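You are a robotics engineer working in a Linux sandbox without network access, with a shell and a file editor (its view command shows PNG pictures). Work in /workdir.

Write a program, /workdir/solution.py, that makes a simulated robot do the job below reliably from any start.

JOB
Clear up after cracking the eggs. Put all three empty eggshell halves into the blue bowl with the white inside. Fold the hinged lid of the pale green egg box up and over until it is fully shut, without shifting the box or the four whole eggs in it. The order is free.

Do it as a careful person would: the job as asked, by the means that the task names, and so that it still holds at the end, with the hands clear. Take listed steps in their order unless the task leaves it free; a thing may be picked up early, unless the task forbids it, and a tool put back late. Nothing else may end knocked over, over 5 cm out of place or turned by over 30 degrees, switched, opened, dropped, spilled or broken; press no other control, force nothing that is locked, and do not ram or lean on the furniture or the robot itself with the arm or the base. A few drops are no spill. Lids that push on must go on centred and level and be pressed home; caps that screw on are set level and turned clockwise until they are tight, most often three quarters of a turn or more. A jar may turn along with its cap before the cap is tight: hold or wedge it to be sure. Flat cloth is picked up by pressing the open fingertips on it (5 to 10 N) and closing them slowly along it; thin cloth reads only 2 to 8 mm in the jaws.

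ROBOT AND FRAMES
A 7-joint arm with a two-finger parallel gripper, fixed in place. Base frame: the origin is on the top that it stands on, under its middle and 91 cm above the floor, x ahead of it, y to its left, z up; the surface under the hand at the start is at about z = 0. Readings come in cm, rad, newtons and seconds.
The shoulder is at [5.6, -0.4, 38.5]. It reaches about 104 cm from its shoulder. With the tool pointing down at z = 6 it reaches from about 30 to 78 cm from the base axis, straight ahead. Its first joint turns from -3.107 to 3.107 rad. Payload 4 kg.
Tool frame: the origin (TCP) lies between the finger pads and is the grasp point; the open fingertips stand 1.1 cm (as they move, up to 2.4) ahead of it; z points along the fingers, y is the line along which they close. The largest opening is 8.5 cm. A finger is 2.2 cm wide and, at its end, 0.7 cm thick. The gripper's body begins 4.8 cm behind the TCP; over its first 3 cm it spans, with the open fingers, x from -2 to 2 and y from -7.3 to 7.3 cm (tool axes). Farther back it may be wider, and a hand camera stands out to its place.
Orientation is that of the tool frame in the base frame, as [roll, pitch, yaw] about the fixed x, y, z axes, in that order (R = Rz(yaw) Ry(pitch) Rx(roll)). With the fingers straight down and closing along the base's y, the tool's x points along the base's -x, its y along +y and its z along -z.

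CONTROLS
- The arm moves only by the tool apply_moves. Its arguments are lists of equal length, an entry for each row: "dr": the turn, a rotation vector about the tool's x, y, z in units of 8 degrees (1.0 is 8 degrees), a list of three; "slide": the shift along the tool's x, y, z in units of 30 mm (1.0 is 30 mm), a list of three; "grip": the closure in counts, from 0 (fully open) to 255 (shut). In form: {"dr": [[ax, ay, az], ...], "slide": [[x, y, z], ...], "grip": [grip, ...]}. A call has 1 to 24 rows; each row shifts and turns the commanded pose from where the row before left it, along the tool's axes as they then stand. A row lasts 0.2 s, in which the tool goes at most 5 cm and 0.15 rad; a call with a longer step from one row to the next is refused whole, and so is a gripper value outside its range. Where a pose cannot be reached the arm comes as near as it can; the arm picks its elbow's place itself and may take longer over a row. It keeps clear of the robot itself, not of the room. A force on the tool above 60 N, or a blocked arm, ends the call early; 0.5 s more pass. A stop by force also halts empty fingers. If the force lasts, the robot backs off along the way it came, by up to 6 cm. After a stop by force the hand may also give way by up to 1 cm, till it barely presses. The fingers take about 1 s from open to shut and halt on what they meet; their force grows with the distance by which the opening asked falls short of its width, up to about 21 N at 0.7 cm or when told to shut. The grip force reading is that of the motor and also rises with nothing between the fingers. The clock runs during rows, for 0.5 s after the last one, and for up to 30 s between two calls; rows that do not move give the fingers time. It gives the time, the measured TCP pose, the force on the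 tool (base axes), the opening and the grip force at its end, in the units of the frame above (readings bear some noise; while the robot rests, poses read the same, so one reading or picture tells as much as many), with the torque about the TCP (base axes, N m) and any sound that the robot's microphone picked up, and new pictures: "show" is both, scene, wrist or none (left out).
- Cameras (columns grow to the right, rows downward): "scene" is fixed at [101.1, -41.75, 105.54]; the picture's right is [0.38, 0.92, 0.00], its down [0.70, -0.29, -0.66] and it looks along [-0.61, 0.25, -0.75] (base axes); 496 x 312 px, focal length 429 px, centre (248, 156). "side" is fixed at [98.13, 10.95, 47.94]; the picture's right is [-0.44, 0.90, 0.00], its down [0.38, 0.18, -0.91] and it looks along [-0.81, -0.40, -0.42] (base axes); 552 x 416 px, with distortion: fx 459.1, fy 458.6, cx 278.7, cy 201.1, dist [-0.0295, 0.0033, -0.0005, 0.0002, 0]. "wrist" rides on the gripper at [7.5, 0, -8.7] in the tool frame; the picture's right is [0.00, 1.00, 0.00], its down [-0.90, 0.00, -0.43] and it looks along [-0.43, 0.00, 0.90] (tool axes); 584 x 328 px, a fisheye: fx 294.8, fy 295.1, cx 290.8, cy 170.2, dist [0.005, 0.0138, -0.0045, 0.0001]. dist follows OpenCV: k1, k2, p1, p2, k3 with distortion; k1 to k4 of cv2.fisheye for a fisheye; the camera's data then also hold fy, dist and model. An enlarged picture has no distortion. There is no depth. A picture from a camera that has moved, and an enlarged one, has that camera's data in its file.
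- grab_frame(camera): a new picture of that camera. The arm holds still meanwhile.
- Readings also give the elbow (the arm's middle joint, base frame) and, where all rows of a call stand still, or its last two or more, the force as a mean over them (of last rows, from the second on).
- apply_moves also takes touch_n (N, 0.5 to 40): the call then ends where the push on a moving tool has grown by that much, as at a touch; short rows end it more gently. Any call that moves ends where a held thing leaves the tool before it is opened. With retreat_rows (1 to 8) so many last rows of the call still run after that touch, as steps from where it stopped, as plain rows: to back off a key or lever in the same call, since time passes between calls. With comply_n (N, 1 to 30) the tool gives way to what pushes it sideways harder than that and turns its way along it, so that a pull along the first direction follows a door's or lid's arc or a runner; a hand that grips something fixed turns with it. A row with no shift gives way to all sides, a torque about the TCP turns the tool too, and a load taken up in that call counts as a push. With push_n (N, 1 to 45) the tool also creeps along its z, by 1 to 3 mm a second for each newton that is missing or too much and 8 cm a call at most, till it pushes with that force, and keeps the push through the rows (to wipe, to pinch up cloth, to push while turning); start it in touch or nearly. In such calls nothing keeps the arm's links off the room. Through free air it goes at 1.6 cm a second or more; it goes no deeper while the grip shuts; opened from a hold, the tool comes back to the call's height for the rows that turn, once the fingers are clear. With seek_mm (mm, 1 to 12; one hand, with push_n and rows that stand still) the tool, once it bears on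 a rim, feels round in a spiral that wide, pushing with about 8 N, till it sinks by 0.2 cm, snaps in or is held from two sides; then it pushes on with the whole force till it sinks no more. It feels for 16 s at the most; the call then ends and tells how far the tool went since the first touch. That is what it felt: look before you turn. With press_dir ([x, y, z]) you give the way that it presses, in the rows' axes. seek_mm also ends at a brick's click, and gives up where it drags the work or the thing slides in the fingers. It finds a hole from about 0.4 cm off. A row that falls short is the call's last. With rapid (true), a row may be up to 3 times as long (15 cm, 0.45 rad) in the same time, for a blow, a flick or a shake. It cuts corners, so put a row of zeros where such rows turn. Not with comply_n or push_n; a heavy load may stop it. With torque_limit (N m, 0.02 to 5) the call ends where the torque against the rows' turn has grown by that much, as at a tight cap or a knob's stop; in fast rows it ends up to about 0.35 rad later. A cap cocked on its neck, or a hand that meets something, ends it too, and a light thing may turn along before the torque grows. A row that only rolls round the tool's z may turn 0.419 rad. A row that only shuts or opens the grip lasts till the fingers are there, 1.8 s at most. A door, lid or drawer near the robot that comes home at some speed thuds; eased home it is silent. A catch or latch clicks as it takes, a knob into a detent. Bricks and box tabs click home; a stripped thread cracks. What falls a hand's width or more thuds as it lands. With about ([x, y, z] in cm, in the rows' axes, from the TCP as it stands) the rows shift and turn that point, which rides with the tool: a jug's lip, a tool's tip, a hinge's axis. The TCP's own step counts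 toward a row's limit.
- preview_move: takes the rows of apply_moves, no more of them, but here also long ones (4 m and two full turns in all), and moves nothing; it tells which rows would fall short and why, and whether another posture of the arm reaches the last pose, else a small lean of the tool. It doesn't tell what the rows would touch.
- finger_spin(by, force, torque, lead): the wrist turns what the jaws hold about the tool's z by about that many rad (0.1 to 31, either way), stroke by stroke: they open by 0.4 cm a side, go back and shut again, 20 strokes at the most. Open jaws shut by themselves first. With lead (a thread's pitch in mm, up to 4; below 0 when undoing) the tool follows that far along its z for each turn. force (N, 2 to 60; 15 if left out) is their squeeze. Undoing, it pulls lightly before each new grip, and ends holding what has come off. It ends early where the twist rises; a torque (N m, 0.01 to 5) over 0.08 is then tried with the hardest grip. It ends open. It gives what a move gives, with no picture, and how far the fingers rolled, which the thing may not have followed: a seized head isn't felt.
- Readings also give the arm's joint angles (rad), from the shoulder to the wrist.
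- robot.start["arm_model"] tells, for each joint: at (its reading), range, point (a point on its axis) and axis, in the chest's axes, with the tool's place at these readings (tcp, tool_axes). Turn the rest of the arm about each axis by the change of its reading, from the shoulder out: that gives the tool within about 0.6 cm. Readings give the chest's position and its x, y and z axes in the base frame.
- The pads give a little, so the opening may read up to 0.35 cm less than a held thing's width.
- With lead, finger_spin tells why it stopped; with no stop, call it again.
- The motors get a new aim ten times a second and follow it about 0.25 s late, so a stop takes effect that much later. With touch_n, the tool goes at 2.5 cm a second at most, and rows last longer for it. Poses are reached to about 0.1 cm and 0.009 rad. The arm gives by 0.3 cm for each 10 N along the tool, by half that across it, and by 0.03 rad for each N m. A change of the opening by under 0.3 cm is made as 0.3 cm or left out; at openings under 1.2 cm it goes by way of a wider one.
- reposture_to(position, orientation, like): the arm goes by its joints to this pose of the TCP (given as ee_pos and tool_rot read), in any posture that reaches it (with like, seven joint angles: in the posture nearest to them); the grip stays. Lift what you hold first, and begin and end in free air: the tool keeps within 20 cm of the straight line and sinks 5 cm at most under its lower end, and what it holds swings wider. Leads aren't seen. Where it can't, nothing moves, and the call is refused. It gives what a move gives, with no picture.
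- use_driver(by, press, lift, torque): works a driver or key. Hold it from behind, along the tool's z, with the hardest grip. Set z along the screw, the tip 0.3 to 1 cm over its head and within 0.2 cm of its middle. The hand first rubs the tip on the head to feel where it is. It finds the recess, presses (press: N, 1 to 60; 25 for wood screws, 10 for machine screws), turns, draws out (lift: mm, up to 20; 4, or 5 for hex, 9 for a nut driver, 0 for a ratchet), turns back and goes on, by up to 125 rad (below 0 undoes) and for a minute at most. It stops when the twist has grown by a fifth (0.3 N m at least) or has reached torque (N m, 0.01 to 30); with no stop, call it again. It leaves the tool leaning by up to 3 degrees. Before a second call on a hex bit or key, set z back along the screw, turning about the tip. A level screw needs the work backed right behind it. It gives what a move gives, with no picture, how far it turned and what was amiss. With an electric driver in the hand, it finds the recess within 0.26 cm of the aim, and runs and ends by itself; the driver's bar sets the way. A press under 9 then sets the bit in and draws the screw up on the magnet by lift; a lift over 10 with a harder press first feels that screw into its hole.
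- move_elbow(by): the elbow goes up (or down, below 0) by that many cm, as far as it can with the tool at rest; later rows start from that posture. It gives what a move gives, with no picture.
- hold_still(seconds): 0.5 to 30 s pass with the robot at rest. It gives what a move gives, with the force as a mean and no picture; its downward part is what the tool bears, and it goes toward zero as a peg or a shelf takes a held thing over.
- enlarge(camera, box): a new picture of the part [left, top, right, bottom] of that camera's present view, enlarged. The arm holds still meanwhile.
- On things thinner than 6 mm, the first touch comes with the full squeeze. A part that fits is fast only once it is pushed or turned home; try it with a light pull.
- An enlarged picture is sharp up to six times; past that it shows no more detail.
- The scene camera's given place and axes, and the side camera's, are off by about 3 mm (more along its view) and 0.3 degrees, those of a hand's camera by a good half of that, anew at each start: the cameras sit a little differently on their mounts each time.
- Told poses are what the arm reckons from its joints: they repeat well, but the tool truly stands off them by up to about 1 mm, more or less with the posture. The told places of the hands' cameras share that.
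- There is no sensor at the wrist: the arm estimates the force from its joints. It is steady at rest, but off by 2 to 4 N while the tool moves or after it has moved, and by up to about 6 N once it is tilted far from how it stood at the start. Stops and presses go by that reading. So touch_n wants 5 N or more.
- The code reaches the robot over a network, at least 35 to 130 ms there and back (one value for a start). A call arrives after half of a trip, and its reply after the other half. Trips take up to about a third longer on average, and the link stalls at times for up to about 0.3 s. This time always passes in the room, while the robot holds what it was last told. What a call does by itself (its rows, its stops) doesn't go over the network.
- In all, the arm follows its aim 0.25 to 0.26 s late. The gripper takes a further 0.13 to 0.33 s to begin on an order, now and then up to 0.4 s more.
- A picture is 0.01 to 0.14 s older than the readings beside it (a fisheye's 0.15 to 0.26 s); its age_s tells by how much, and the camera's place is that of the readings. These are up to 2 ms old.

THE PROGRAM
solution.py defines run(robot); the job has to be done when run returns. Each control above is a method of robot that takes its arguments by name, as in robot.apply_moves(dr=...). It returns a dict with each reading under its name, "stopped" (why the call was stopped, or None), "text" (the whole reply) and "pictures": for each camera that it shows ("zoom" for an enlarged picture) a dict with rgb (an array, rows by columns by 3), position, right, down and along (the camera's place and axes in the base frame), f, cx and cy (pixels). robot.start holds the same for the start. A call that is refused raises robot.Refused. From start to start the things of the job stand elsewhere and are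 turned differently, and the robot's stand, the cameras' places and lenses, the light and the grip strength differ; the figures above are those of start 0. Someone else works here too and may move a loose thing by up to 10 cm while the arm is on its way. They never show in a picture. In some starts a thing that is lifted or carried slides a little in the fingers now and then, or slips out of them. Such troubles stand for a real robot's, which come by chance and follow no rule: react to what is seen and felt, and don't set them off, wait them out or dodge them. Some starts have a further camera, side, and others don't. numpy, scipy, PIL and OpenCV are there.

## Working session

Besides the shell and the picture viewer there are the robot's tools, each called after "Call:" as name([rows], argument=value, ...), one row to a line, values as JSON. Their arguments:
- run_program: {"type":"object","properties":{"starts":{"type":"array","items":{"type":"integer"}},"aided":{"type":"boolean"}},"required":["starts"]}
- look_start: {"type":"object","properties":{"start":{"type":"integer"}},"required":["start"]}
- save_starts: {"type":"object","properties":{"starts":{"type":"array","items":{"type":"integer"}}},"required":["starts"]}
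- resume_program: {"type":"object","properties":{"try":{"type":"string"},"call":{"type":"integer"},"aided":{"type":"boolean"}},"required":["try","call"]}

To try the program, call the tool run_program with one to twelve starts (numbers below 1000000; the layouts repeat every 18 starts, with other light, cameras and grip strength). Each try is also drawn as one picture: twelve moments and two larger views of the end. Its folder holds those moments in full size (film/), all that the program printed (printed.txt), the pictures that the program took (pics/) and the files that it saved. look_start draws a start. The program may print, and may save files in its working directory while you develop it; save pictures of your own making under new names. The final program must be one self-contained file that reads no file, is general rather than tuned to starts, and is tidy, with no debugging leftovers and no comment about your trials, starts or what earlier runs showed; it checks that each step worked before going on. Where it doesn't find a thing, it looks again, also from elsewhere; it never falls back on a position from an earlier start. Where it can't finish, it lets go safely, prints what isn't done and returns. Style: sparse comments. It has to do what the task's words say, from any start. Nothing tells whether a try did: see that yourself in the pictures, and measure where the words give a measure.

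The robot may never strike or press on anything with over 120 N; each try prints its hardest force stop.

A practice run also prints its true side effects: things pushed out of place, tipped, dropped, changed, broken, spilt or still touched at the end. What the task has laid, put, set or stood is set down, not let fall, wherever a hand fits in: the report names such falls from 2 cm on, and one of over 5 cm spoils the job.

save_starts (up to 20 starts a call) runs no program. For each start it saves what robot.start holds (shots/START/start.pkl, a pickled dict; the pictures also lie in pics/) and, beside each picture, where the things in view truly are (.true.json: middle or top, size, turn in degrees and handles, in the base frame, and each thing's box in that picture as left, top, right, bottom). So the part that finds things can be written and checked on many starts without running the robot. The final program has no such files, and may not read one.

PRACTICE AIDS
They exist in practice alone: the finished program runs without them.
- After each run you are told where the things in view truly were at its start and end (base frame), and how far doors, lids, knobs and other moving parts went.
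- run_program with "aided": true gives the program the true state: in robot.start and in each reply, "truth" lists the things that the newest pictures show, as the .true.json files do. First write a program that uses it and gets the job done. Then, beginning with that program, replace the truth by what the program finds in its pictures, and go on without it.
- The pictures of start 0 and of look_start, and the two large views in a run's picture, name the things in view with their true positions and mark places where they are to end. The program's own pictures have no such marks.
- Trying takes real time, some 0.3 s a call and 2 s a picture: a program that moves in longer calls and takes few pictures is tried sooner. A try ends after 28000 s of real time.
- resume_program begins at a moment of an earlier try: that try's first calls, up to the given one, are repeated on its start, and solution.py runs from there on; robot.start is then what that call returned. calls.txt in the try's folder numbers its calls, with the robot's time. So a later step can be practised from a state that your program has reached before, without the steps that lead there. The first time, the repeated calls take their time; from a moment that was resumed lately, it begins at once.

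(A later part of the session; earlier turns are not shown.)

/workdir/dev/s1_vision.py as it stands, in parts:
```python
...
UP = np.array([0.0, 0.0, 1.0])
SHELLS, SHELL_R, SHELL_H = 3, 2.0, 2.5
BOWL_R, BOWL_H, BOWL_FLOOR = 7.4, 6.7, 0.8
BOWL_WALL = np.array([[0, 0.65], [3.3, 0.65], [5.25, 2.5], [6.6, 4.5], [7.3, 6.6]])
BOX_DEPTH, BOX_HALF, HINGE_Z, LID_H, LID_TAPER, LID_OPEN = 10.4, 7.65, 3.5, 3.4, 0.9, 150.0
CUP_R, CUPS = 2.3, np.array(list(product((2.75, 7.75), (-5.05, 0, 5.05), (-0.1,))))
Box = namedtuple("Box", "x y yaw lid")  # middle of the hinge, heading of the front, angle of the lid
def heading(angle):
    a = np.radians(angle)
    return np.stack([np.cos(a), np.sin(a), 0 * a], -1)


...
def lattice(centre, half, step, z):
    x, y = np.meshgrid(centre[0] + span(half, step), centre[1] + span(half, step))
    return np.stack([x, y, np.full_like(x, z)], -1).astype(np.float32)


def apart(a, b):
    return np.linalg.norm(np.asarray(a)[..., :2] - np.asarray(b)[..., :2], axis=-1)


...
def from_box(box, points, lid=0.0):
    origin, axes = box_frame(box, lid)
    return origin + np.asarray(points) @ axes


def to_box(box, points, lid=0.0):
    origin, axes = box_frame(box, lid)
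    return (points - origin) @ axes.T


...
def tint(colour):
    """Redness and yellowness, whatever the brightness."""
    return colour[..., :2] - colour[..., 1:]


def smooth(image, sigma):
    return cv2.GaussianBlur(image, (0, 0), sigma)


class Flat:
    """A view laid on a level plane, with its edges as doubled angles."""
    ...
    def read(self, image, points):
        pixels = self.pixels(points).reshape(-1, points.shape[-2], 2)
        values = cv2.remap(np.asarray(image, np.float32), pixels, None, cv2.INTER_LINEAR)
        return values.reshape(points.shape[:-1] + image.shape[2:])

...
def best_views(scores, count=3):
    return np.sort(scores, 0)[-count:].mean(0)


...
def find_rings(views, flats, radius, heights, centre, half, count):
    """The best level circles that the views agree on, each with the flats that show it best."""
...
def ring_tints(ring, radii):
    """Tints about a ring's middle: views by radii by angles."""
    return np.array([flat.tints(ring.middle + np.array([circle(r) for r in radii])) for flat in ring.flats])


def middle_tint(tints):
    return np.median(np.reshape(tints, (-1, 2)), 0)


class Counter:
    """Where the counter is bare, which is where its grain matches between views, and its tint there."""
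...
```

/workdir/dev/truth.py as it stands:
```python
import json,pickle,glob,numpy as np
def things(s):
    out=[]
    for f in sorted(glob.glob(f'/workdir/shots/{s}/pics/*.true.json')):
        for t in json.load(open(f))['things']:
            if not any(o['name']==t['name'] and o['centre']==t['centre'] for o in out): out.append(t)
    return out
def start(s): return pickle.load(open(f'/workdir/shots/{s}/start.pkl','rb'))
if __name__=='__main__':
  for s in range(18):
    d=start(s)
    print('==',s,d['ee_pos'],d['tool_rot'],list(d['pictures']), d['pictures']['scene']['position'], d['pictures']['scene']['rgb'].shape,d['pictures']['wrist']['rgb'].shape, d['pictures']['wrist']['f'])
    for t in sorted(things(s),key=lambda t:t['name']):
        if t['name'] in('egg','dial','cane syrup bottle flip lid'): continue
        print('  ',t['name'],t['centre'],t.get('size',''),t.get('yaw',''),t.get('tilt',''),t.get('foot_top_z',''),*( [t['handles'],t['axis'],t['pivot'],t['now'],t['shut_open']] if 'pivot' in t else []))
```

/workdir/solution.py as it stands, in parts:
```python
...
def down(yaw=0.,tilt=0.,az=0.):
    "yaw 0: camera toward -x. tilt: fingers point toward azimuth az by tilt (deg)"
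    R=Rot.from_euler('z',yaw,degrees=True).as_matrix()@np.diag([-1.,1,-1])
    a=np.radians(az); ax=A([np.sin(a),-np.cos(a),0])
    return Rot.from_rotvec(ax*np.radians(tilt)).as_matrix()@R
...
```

View /workdir/dev/v.png

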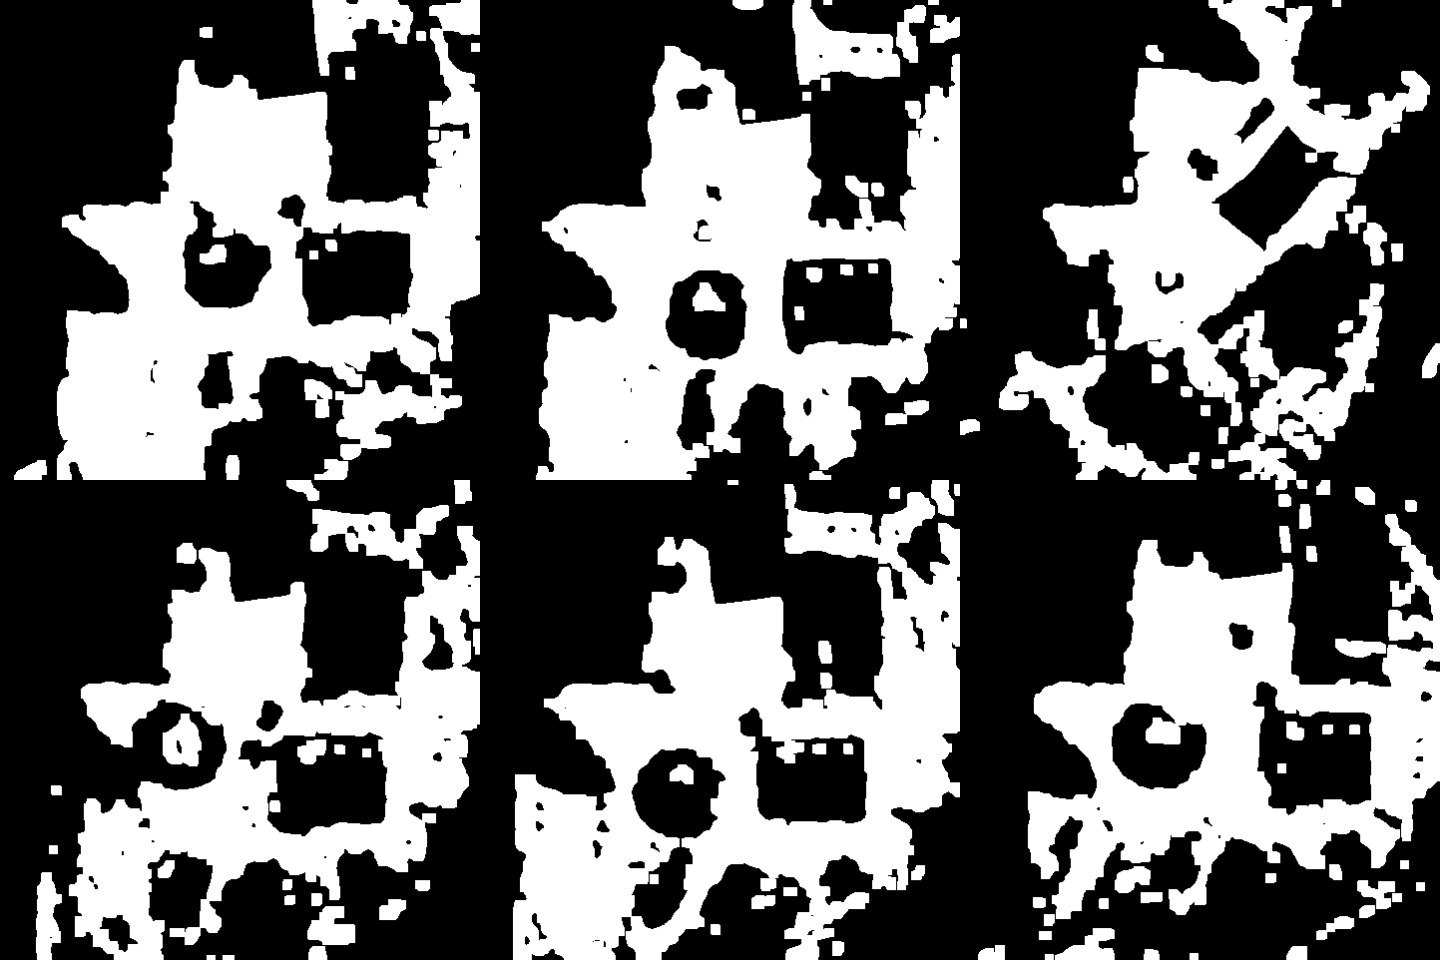

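```bash
cd /workdir
cat >> dev/s1_vision.py <<'E'


def lid_gap(views, box):
    """The angle at which the pattern on a nearly shut lid looks the same in all views, and how alike it looks."""
    top = lattice((BOX_DEPTH / 2, 0), 6.0, 0.08, LID_H)[:, 30:-30]
    flats = [Flat(view, from_box(box, CUPS.mean(0)), 14, 0.08, HINGE_Z + LID_H) for view in views]
    angles, matches = np.arange(-6, 40), []
    for angle in angles:
        greys = [flat.read(flat.colour, from_box(box, top, angle)) for flat in flats]
        grain = [(grey - smooth(grey, 3)).ravel() + 1e-6 * np.sin(np.arange(grey.size) * (i + 1)) for i, grey in enumerate(greys)]
        matches.append(best_views(np.diag(np.corrcoef(grain), 1), 2))
    return angles[np.argmax(matches)], max(matches)


def find_bowl(views, centre, half, counter_tint):
    """The middle of the rim of the bowl that is blue outside and white inside, or None."""
    flats = [Flat(view, centre, half + BOWL_R, 0.15, BOWL_H) for view in views]
    for ring in find_rings(views, flats, BOWL_R, [BOWL_H], centre, half, 3):
        inside = middle_tint(ring_tints(ring, (5, 6))) - counter_tint
        rim = (ring_tints(ring, np.arange(7.1, 7.9, 0.1)) - counter_tint).sum(-1).min(1)
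        if ring.score > 0.35 and inside[1] < -0.1 and np.percentile(rim, 20) < -0.4:
            return ring.middle
    return None


def find_shells(views, flats, heights, centre, half, count, counter_tint):
    """Rims of shells, the surest first. The inside of a shell has about the counter's tint."""
    shells = []
    for ring in find_rings(views, flats, SHELL_R, heights, centre, half, count):
        redness, yellowness = middle_tint(ring_tints(ring, (0.5, 1.0, 1.4))) - counter_tint
        alone = all(apart(ring.middle, other.middle) > 3.3 for other in shells)
        if ring.score > 0.38 and -0.08 < redness < 0.3 and -0.15 < yellowness < 0.5 and alone:
            shells.append(ring)
    return shells
E
cat > dev/s2_plan.py <<'E'


# ---- Planning. A pose is the place of the grasp point and the tool's axes as columns.

SHOULDER, UPPER_ARM, FOREARM, HAND = np.array([6.0, 0.0, 38.5]), 42.08, 31.43, 30.95
CAMERA = np.array([7.5, 0.0, -8.7])
SAFE_Z, HOVER = 21.0, 9.0
GRASP_OPENING, RELEASE_OPENING = 6.2, 4.8

Pose = namedtuple("Pose", "place axes")
Scene = namedtuple("Scene", "counter box bowl loose binned")


def attitude(facing, pitch=0.0, roll=0.0):
    """Fingers down and the camera toward a heading; pitch swings the fingertips to the camera's side."""
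    return Rotation.from_euler("ZYX", [facing, -pitch, 180 + roll], degrees=True).as_matrix()


def bearing(point):
    return np.degrees(np.arctan2(point[1] - SHOULDER[1], point[0] - SHOULDER[0]))


def drawn_back(pose, distance):
    return Pose(pose.place - distance * pose.axes[:, 2], pose.axes)


def above(pose):
    """Where the way down to a pose begins."""
    x, y, z = drawn_back(pose, HOVER).place
    return Pose(np.array([x, y, max(z, SAFE_Z)]), pose.axes)


def way_down(pose):
    return [above(pose)] + [drawn_back(pose, distance) for distance in (HOVER, 6.0, 3.5, 1.5, 0.0)]


def lookout(azimuth, radius=38.0):
    """A pose high over everything, with the camera looking down."""
    axes = attitude(azimuth, 18)
    return Pose(SHOULDER * [1, 1, 0] + radius * heading(azimuth) + 49 * UP - axes @ CAMERA, axes)


def posture(pose):
    """Joint angles for a pose with the elbow upright, or None if it is out of reach."""
    wrist = drawn_back(pose, HAND).place - SHOULDER
    reach = np.linalg.norm(wrist)
    if not 24.8 < reach < 71:
        return None
    q1 = np.arctan2(wrist[1], wrist[0])
    q2 = np.arccos(wrist[2] / reach) - np.arccos((UPPER_ARM ** 2 + reach ** 2 - FOREARM ** 2) / (2 * UPPER_ARM * reach))
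    q4 = np.arccos((reach ** 2 - UPPER_ARM ** 2 - FOREARM ** 2) / (2 * UPPER_ARM * FOREARM))
    rest = Rotation.from_euler("ZY", [q1, q2 + q4]).as_matrix().T @ pose.axes * [-1, -1, 1]
    q5 = -np.arctan(rest[1, 2] / (rest[0, 2] + 1e-9))
    rest = Rotation.from_euler("z", q5).as_matrix() @ rest
    q6, q7 = np.arctan2(rest[0, 2], rest[2, 2]), -np.arctan2(rest[1, 0], rest[1, 1])
    return [q1, q2, 0.0, q4, q5, q6, q7] if abs(q1) < 2.9 and abs(q6) < 1.9 and abs(q7) < 2.7 else None


def fingertip(opening):
    return np.interp(opening, [0, 4, 5.8, 8.5], [2.4, 2.2, 1.9, 1.1])


def hand_balls(opening):
    """The hand as balls in the tool's frame: rows of x, y, z and radius, the pads first."""
    h, tip = opening / 2, fingertip(opening)
    knuckle = (0.6, h + 2.4, tip - 4.9)
    mirrored = [((0.7, h + 0.35, tip - 0.4), (0.7, h + 0.35, tip - 0.4), 0.45),
                ((0.5, h + 0.6, tip - 1.1), (0.5, h + 0.6, tip - 3.8), 0.65),
                ((0.6, h + 0.9, tip - 4.2), knuckle, 0.85),
                (knuckle, (0.6, 5.7 + 0.3 * min(2, h), -6.4 - 0.55 * h), 0.85),
                ((1.1, h + 0.5, tip - 4.3), (1.1, 1.2, -8), 0.85),
                ((0, 0, -6.8), (0, 2.4, -8.6), 2.0)]
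    rods = [(np.multiply(a, (x, y, 1)), np.multiply(b, (x, y, 1)), r) for a, b, r in mirrored for x in (1, -1) for y in (1, -1)]
    rods += [((0, 0, -12.5), (0, 0, -24), 3.9), ((0, 0, -26), (0, 0, -31), 5.0), ((8.1, 0, -10), (4, 0, -12), 2.1),
             ((-4.4, 0, -9.6), (-4.4, 0, -11), 1.8), ((6, -3.4, -15.4), (6, 3.4, -15.4), 1.5)]
    return np.array([[*p, r] for a, b, r in rods for p in np.linspace(a, b, 1 + round(np.linalg.norm(np.subtract(a, b)) / r))])


def outside(excess):
    """Distance from a block, given how far a point lies beyond each pair of its faces."""
    excess = np.stack(excess, -1)
    return np.linalg.norm(np.maximum(excess, 0), axis=-1) + np.minimum(excess.max(-1), 0)


def from_base(points):
    x, y, z = np.moveaxis(points, -1, 0)
    return np.min([outside([abs(x - 1.9) - 9.4, abs(y - 4) - 17, abs(z - 8.25) - 1.75]), outside([np.hypot(x, y) - 11, z - 4]),
                   outside([apart(points, SHOULDER) - 5, z - 45]), apart(points, (-4.5, 17.5)) - 2.7], 0)


def from_bowl(points, bowl):
    section = np.stack([apart(points, bowl), points[..., 2]], -1)[..., None, :] - BOWL_WALL[:-1]
    run = np.diff(BOWL_WALL, axis=0)
    along = np.clip((section * run).sum(-1) / (run * run).sum(-1), 0, 1)
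    return np.linalg.norm(section - along[..., None] * run, axis=-1).min(-1) - 0.15


def from_tray(points, box):
    u, v, n = np.moveaxis(to_box(box, points), -1, 0)
    return outside([abs(u - BOX_DEPTH / 2) - BOX_DEPTH / 2, abs(v) - BOX_HALF, n - 2.4])


def from_lid(points, box):
    u, v, n = np.moveaxis(to_box(box, points, box.lid), -1, 0)
    taper = LID_TAPER * np.clip(n / LID_H, 0, 1)
    return outside([abs(u - BOX_DEPTH / 2) - BOX_DEPTH / 2 + taper, abs(v) - BOX_HALF + taper, abs(n - LID_H / 2) - LID_H / 2])


class Room:
    """How near the hand comes to the things that are known, and how far it reaches over ground that is not bare."""

    def __init__(self, scene, shells, box):
        self.shells, self.bowl, self.box = shells, scene.bowl, box
        points = scene.counter.points
        known = (scene.counter.bare > 0) | (from_base(points + 8 * UP) < 0) | (from_base(points) < 0)
        for shell in scene.loose:
            known |= apart(points, shell) < 3.5
        if scene.bowl is not None:
            known |= apart(points, scene.bowl) < BOWL_R + 0.5
        if scene.box is not None:
            known |= np.minimum(from_tray(points, scene.box), from_lid(points + 6 * UP, scene.box)) < 1.5
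        inward, outward = (cv2.distanceTransform(np.uint8(mask), cv2.DIST_L2, 5) for mask in (known, ~known))
        self.free, self.corner = (inward - outward) * Counter.STEP, points[0, 0, :2]

    def judge(self, poses, balls):
        """The least clearance over the poses, and a cost for going near anything unknown."""
        points, radii = np.array([pose.place + balls[:, :3] @ pose.axes.T for pose in poses]), balls[:, 3]
        distances = [from_base(points)]
        distances += [np.linalg.norm(points - (shell - 0.7 * UP), axis=-1) - SHELL_R - 0.1 for shell in self.shells]
        if self.bowl is not None:
            distances.append(from_bowl(points, self.bowl))
        if self.box is not None:
            distances += [from_tray(points, self.box), from_lid(points, self.box)]
        cells = np.clip((points[..., :2] - self.corner) / Counter.STEP, 0, len(self.free) - 1).astype(int)
        intrusion, low = np.clip(radii + 1 - self.free[cells[..., 1], cells[..., 0]], 0, 4), points[..., 2] - radii
        return (np.min(distances, 0) - radii).min(), (intrusion * (low < 3.5)).max() + 0.4 * (intrusion * (low < 19)).max()


def best_pose(room, options, opening, least, plenty):
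    """Of poses with a cost each, the one that is best to go down to; None if none has the least clearance."""
    balls, best, best_cost = hand_balls(opening), None, np.inf
    for pose, cost in sorted(options, key=lambda option: option[1]):
        if cost >= best_cost:
            break
        way = way_down(pose)
        if all(posture(step) for step in way):
            clearance, risk = room.judge(way, balls)
            cost += risk + 4 * max(0, plenty - clearance) ** 1.5
            if clearance > least and cost < best_cost:
                best, best_cost = pose, cost
    return best


def grasp_pose(shell, axes):
    return Pose(shell - 0.5 * UP - 0.9 * axes[:, 2], axes)


def plan_grasp(scene, shell):
    room = Room(scene, [other for other in scene.loose if apart(other, shell) > 1], scene.box)
    options = [(grasp_pose(shell, attitude(bearing(shell) + spin, pitch, roll)), (spin / 150) ** 2 + (pitch / 22) ** 2 + (roll / 9) ** 2)
               for spin, pitch, roll in product(range(-135, 136, 15), range(-36, 37, 6), (-12, -6, 0, 6, 12))]
    return best_pose(room, options, GRASP_OPENING, -0.2, 1.5)


def plan_set_down(scene):
    """A pose that lays the shell on the bowl's floor beside the others and leaves room for the rest."""
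    angles = np.arange(0, 360, 15)
    spots = scene.bowl * [1, 1, 0] + 2.35 * heading(angles) + (BOWL_FLOOR + SHELL_R) * UP
    gaps = np.min([apart(spots, shell) for shell in scene.binned] + [np.full(len(spots), 4.1)], 0)
    options = []
    for angle, spot, gap in zip(angles, spots, gaps):
        next_gap = np.minimum(gaps, apart(spots, spot)).max() if len(scene.binned) < SHELLS - 1 else 4.1
        for turn, pitch, roll in product((0, 180), (-16, -8, 0, 8, 16), (-8, 0, 8)):
            axes = attitude(angle + turn, pitch, roll)
            cost = 6 * (4.1 - gap) + 2 * (4.1 - next_gap) + (pitch / 14) ** 2 + (roll / 9) ** 2 + (turn == 0)
            options.append((Pose(spot - axes[:, 2], axes), cost))
    return best_pose(Room(scene, scene.binned, scene.box), options, RELEASE_OPENING, -3.0, 0.2)


def lid_path(box, side):
    """Poses of the shut fingers that go in under one end of the lid and follow it over."""
    poses, keys = [], [0, 60, 90, 120, 150]
    for angle in range(152, 7, -8):
        tip = [np.interp(angle, keys, values) for values in ([7, 7, 7, 7.6, 8.4], [2, 3, 4, 5, 5.6], [4.8, 4.8, 4.8, 5.4, 6.0])]
        axes = attitude(box.yaw - 90 * side, np.interp(angle, keys, [0, 8, 15, 30, 42]))
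        poses.append(drawn_back(Pose(from_box(box, np.multiply(tip, (1, side, 1)), angle), axes), fingertip(0)))
    return poses


def plan_lid(scene):
    """The end of the lid (1 left, -1 right) with more room for the hand, or None if both are blocked."""
    room, costs = Room(scene, scene.loose, None), {}
    for side in (1, -1):
        path = lid_path(scene.box, side)
        way = way_down(path[0]) + path
        clearance, risk = room.judge(way, hand_balls(0))
        if clearance > 0.2 and all(posture(step) for step in way):
            costs[side] = risk + max(0, 1.5 - clearance)
    return min(costs, key=costs.get, default=None)
E
cat > dev/t3.py <<'E'
import sys,time; sys.path.insert(0,'/workdir/dev')
exec(open('/workdir/dev/s1_vision.py').read()+open('/workdir/dev/s2_plan.py').read())
import truth
np.set_printoptions(precision=2,suppress=True,linewidth=200)
class C: points=lattice((24,-18),48,.2,0); bare=np.ones(points.shape[:2],np.uint8); bare[0,0]=0
b=Box(45.7,-24,0,150); balls=hand_balls(0); print(len(balls))
P=lid_path(b,1)
for p in way_down(P[0]):
    pts=p.place+balls[:,:3]@p.axes.T; print(p.place,round((from_lid(pts,b)-balls[:,3]).min(),2),round((pts[:,2]-balls[:,3]).min(),2))
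for a,p in zip(range(152,7,-8),P):
    pts=p.place+balls[:,:3]@p.axes.T
    for l in range(150,-1,-1):
        d=from_lid(pts,b._replace(lid=l))-balls[:,3]
        if l<a+30 and d.min()>0: break
    print(a,'lid',l,'ball',balls[d.argmin()],'at',to_box(b,pts[d.argmin()],l),'wrist',drawn_back(p,HAND).place,np.array(posture(p)))
for s in range(18):
    T=truth.things(s); L=[t for t in T if t['name']=='egg box lid'][0]; b=Box(*L['pivot'][:2],(np.degrees(np.arctan2(-L['axis'][1],-L['axis'][0]))-90),150)
    sh=[np.array([*t['centre'][:2],t['foot_top_z'][1]-.1]) for t in T if t['name']=='egg shell']; bw=np.array([[*t['centre'][:2],6.7] for t in T if t['name']=='egg bowl'][0])
    sc=Scene(C,b,bw,sh,[]); t=time.time(); o=[]
    side=plan_lid(sc); sc=sc._replace(box=b._replace(lid=0))
    def e(p): a=Rotation.from_matrix(p.axes).as_euler('ZYX',degrees=True); return int((a[0]-bearing(p.place)+180)%360-180),round(-a[1]),round(a[2]%360-180)
    for x in sh:
        p=plan_grasp(sc,x); o.append(None if p is None else (e(p),round(float(Room(sc,[y for y in sh if y is not x],sc.box).judge(way_down(p),hand_balls(6.2))[0]),1)))
    q=[]
    for i in range(3):
        p=plan_set_down(sc); q.append((e(p),round(float(Room(sc,sc.binned,sc.box).judge(way_down(p),hand_balls(4.8))[0]),1))); sc.binned.append(p.place+p.axes[:,2]+.5*UP)
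    print(s,side,o,'|',q,round(time.time()-t,1))
E
python3 dev/t3.py
```

```text
125
[ 35.47 -10.77  21.  ] 10.97 18.6
[ 35.47 -10.77  10.62] 3.48 8.21
[ 35.47 -12.78   8.39] 1.74 5.98
[ 35.47 -14.45   6.53] 0.44 4.13
[ 35.47 -15.79   5.04] 0.01 2.64
[ 35.47 -16.79   3.93] -0.14 1.52
152 lid 146 ball [ 1.1  -0.5  -1.9   0.85] at [9.51 7.66 3.31] wrist [35.47  3.92 26.93] [ 0.13  1.11  0.    2.29 -1.42 -0.74 -0.38]
144 lid 134 ball [ 1.1  -0.5  -1.9   0.85] at [9.63 7.37 4.07] wrist [35.58  2.74 29.28] [ 0.09  1.03  0.    2.31 -1.41 -0.7  -0.32]
136 lid 123 ball [ 0.6  -1.65 -2.15  0.85] at [9.01 7.54 3.81] wrist [35.95  1.11 31.8 ] [ 0.04  0.95  0.    2.33 -1.42 -0.64 -0.23]
128 lid 109 ball [ 0.6  -2.4  -2.5   0.85] at [8.98 7.34 4.09] wrist [36.51 -0.58 34.14] [-0.02  0.87  0.    2.32 -1.47 -0.58 -0.1 ]
120 lid 99 ball [ 0.6  -2.95 -3.15  0.85] at [9.74 7.26 4.05] wrist [37.22 -2.33 36.26] [-0.07  0.8   0.    2.31 -1.55 -0.52  0.06]
112 lid 98 ball [ 0.6  -2.4  -2.5   0.85] at [10.24  6.34  3.86] wrist [38.05 -4.65 38.41] None
104 lid 102 ball [-0.6  -2.4  -2.5   0.85] at [10.82  6.86  2.09] wrist [39.01 -7.04 40.26] [-0.21  0.69  0.    2.23  1.23  0.4  -2.55]
96 lid 96 ball [ 0.5  -0.6  -0.05  0.65] at [9.53 4.48 4.06] wrist [40.06 -9.49 41.78] [-0.27  0.66  0.    2.17  0.96  0.37 -2.21]
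88 lid 89 ball [-0.5  -0.6   1.3   0.65] at [8.03 4.69 4.09] wrist [ 41.15 -11.7   42.95] [-0.32  0.65  0.    2.11  0.69  0.38 -1.89]
80 lid 82 ball [-0.5  -0.6   1.3   0.65] at [8.2  4.4  4.09] wrist [ 42.19 -13.02  43.77] [-0.35  0.64  0.    2.06  0.54  0.41 -1.72]
72 lid 75 ball [-0.5  -0.6   1.3   0.65] at [8.35 4.1  4.1 ] wrist [ 43.3  -14.35  44.4 ] [-0.37  0.64  0.    2.01  0.41  0.45 -1.57]
64 lid 68 ball [-0.5  -0.6   1.3   0.65] at [8.48 3.8  4.12] wrist [ 44.45 -15.69  44.84] [-0.39  0.65  0.    1.96  0.31  0.49 -1.45]
56 lid 61 ball [-0.5  -0.6   1.3   0.65] at [8.58 3.57 4.14] wrist [ 45.63 -16.73  45.05] [-0.4   0.67  0.    1.9   0.24  0.53 -1.38]
48 lid 54 ball [-0.7  -0.35  2.    0.45] at [7.93 3.54 3.95] wrist [ 46.82 -17.48  45.06] [-0.4   0.69  0.    1.86  0.19  0.56 -1.33]
40 lid 47 ball [-0.7  -0.35  2.    0.45] at [8.02 3.4  3.88] wrist [ 47.98 -18.23  44.88] [-0.41  0.71  0.    1.81  0.15  0.59 -1.29]
32 lid 39 ball [-0.7  -0.35  2.    0.45] at [8.02 3.26 3.96] wrist [ 49.09 -18.99  44.54] [-0.41  0.74  0.    1.76  0.12  0.62 -1.25]
24 lid 32 ball [-0.7  -0.35  2.    0.45] at [8.09 3.12 3.9 ] wrist [ 50.14 -19.74  44.03] [-0.42  0.76  0.    1.72  0.09  0.64 -1.22]
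16 lid 24 ball [-0.7  -0.35  2.    0.45] at [8.07 2.98 3.98] wrist [ 51.11 -20.49  43.37] [-0.43  0.79  0.    1.68  0.06  0.66 -1.19]
8 lid 17 ball [-0.7  -0.35  2.    0.45] at [8.11 2.84 3.91] wrist [ 51.96 -21.25  42.57] [-0.43  0.83  0.    1.64  0.03  0.67 -1.16]
0 None [((0, 0, 0), 7.6), ((-29, -18, -6), 1.0), ((0, 0, 0), 4.6)] | [((-112, 0, 0), -0.1), ((135, 0, 0), -0.1), ((13, 0, 0), -0.1)] 2.6
1 None [((0, 0, 0), 6.3), ((0, -6, 0), 2.3), ((0, -12, 0), 1.7)] | [((-44, 0, 0), -0.1), ((82, 0, 0), -0.1), ((17, 0, 0), -0.1)] 2.5
2 None [((0, 0, 0), 4.3), ((0, -12, 0), 6.7), ((0, 0, 0), 7.9)] | [((-111, 0, 0), -0.1), ((136, 0, 0), -0.1), ((14, 0, 0), -0.1)] 2.5
3 None [((0, 0, 0), 6.4), ((0, -24, 0), 2.9), ((0, -24, 0), 2.4)] | [((-116, 0, 0), -0.1), ((132, 0, 0), -0.1), ((9, -8, 0), -0.0)] 2.6
4 None [((0, 0, 0), 9.2), ((0, -6, 0), 3.5), ((0, 0, 0), 4.8)] | [((-91, 0, 0), -0.1), ((34, 0, 0), -0.1), ((154, 0, 0), -0.1)] 2.6
5 None [((0, 0, 0), 8.6), ((-44, -12, 0), 2.2), ((0, -24, 0), 3.4)] | [((-109, 0, 0), -0.1), ((138, 0, 0), -0.1), ((16, 0, 0), -0.1)] 2.6
6 None [((0, 0, 0), 3.9), ((0, -24, 0), 2.8), ((0, -24, 0), 3.2)] | [((-107, 0, 0), -0.1), ((141, 0, 0), -0.1), ((19, -8, 0), -0.0)] 2.6
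7 None [((0, 0, 0), 3.5), ((-14, -6, 0), 1.9), ((0, 0, 0), 5.7)] | [((-21, 0, 0), -0.1), ((104, 0, 0), -0.1), ((-142, 0, 0), -0.1)] 2.6
8 None [((0, 0, 0), 7.8), ((0, -12, 0), 3.1), ((0, -18, 0), 2.1)] | [((-115, 0, 0), -0.1), ((132, 0, 0), -0.1), ((9, 0, 0), -0.1)] 2.6
9 None [((0, 0, 0), 7.8), ((-15, 0, 0), 1.8), ((15, 0, 0), 1.5)] | [((-111, 0, 0), -0.1), ((136, 0, 0), -0.1), ((14, -8, 0), -0.0)] 2.6
10 None [((0, 0, 0), 10.0), ((0, -30, 0), 4.0), ((0, 0, 0), 1.7)] | [((-44, 0, 0), -0.1), ((82, 0, 0), -0.1), ((17, 0, 0), -0.1)] 2.6
11 None [((0, 0, 0), 3.4), ((30, 0, 0), 2.2), ((0, -18, 0), 6.7)] | [((-120, 0, 0), -0.1), ((126, 0, 0), -0.1), ((3, 0, 0), -0.1)] 2.6
12 None [((0, 0, 0), 5.3), ((0, -12, 0), 3.5), ((0, 0, 0), 4.6)] | [((-132, 0, 0), -0.1), ((-9, -8, 0), -0.0), ((-62, -8, 0), -0.1)] 2.5
13 None [((0, 0, 0), 3.7), ((0, -18, 0), 1.9), ((0, -6, 0), 5.9)] | [((-101, 0, 0), -0.1), ((145, 0, 0), -0.1), ((25, 0, 0), -0.1)] 2.5
14 None [((0, 0, 0), 4.1), ((0, -24, 0), 3.6), ((0, -18, 0), 1.5)] | [((-112, 0, 0), -0.1), ((134, 0, 0), -0.1), ((12, 0, 0), -0.1)] 2.5
15 None [((0, 0, 0), 6.7), ((43, -24, 0), 1.9), ((0, 0, 0), 5.0)] | [((-36, 0, 0), -0.1), ((90, 0, 0), -0.1), ((24, 0, 0), -0.1)] 2.6
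16 None [((0, 0, 0), 3.4), ((0, 0, 0), 2.8), ((0, -12, 0), 7.5)] | [((-119, 0, 0), -0.1), ((127, 0, 0), -0.1), ((4, 0, 0), -0.1)] 2.5
17 None [((0, 0, 0), 8.2), ((0, 0, 0), 4.6), ((0, 0, 0), 5.9)] | [((-104, 0, 0), -0.1), ((143, 0, 0), -0.1), ((22, -8, 0), -0.0)] 2.5
```

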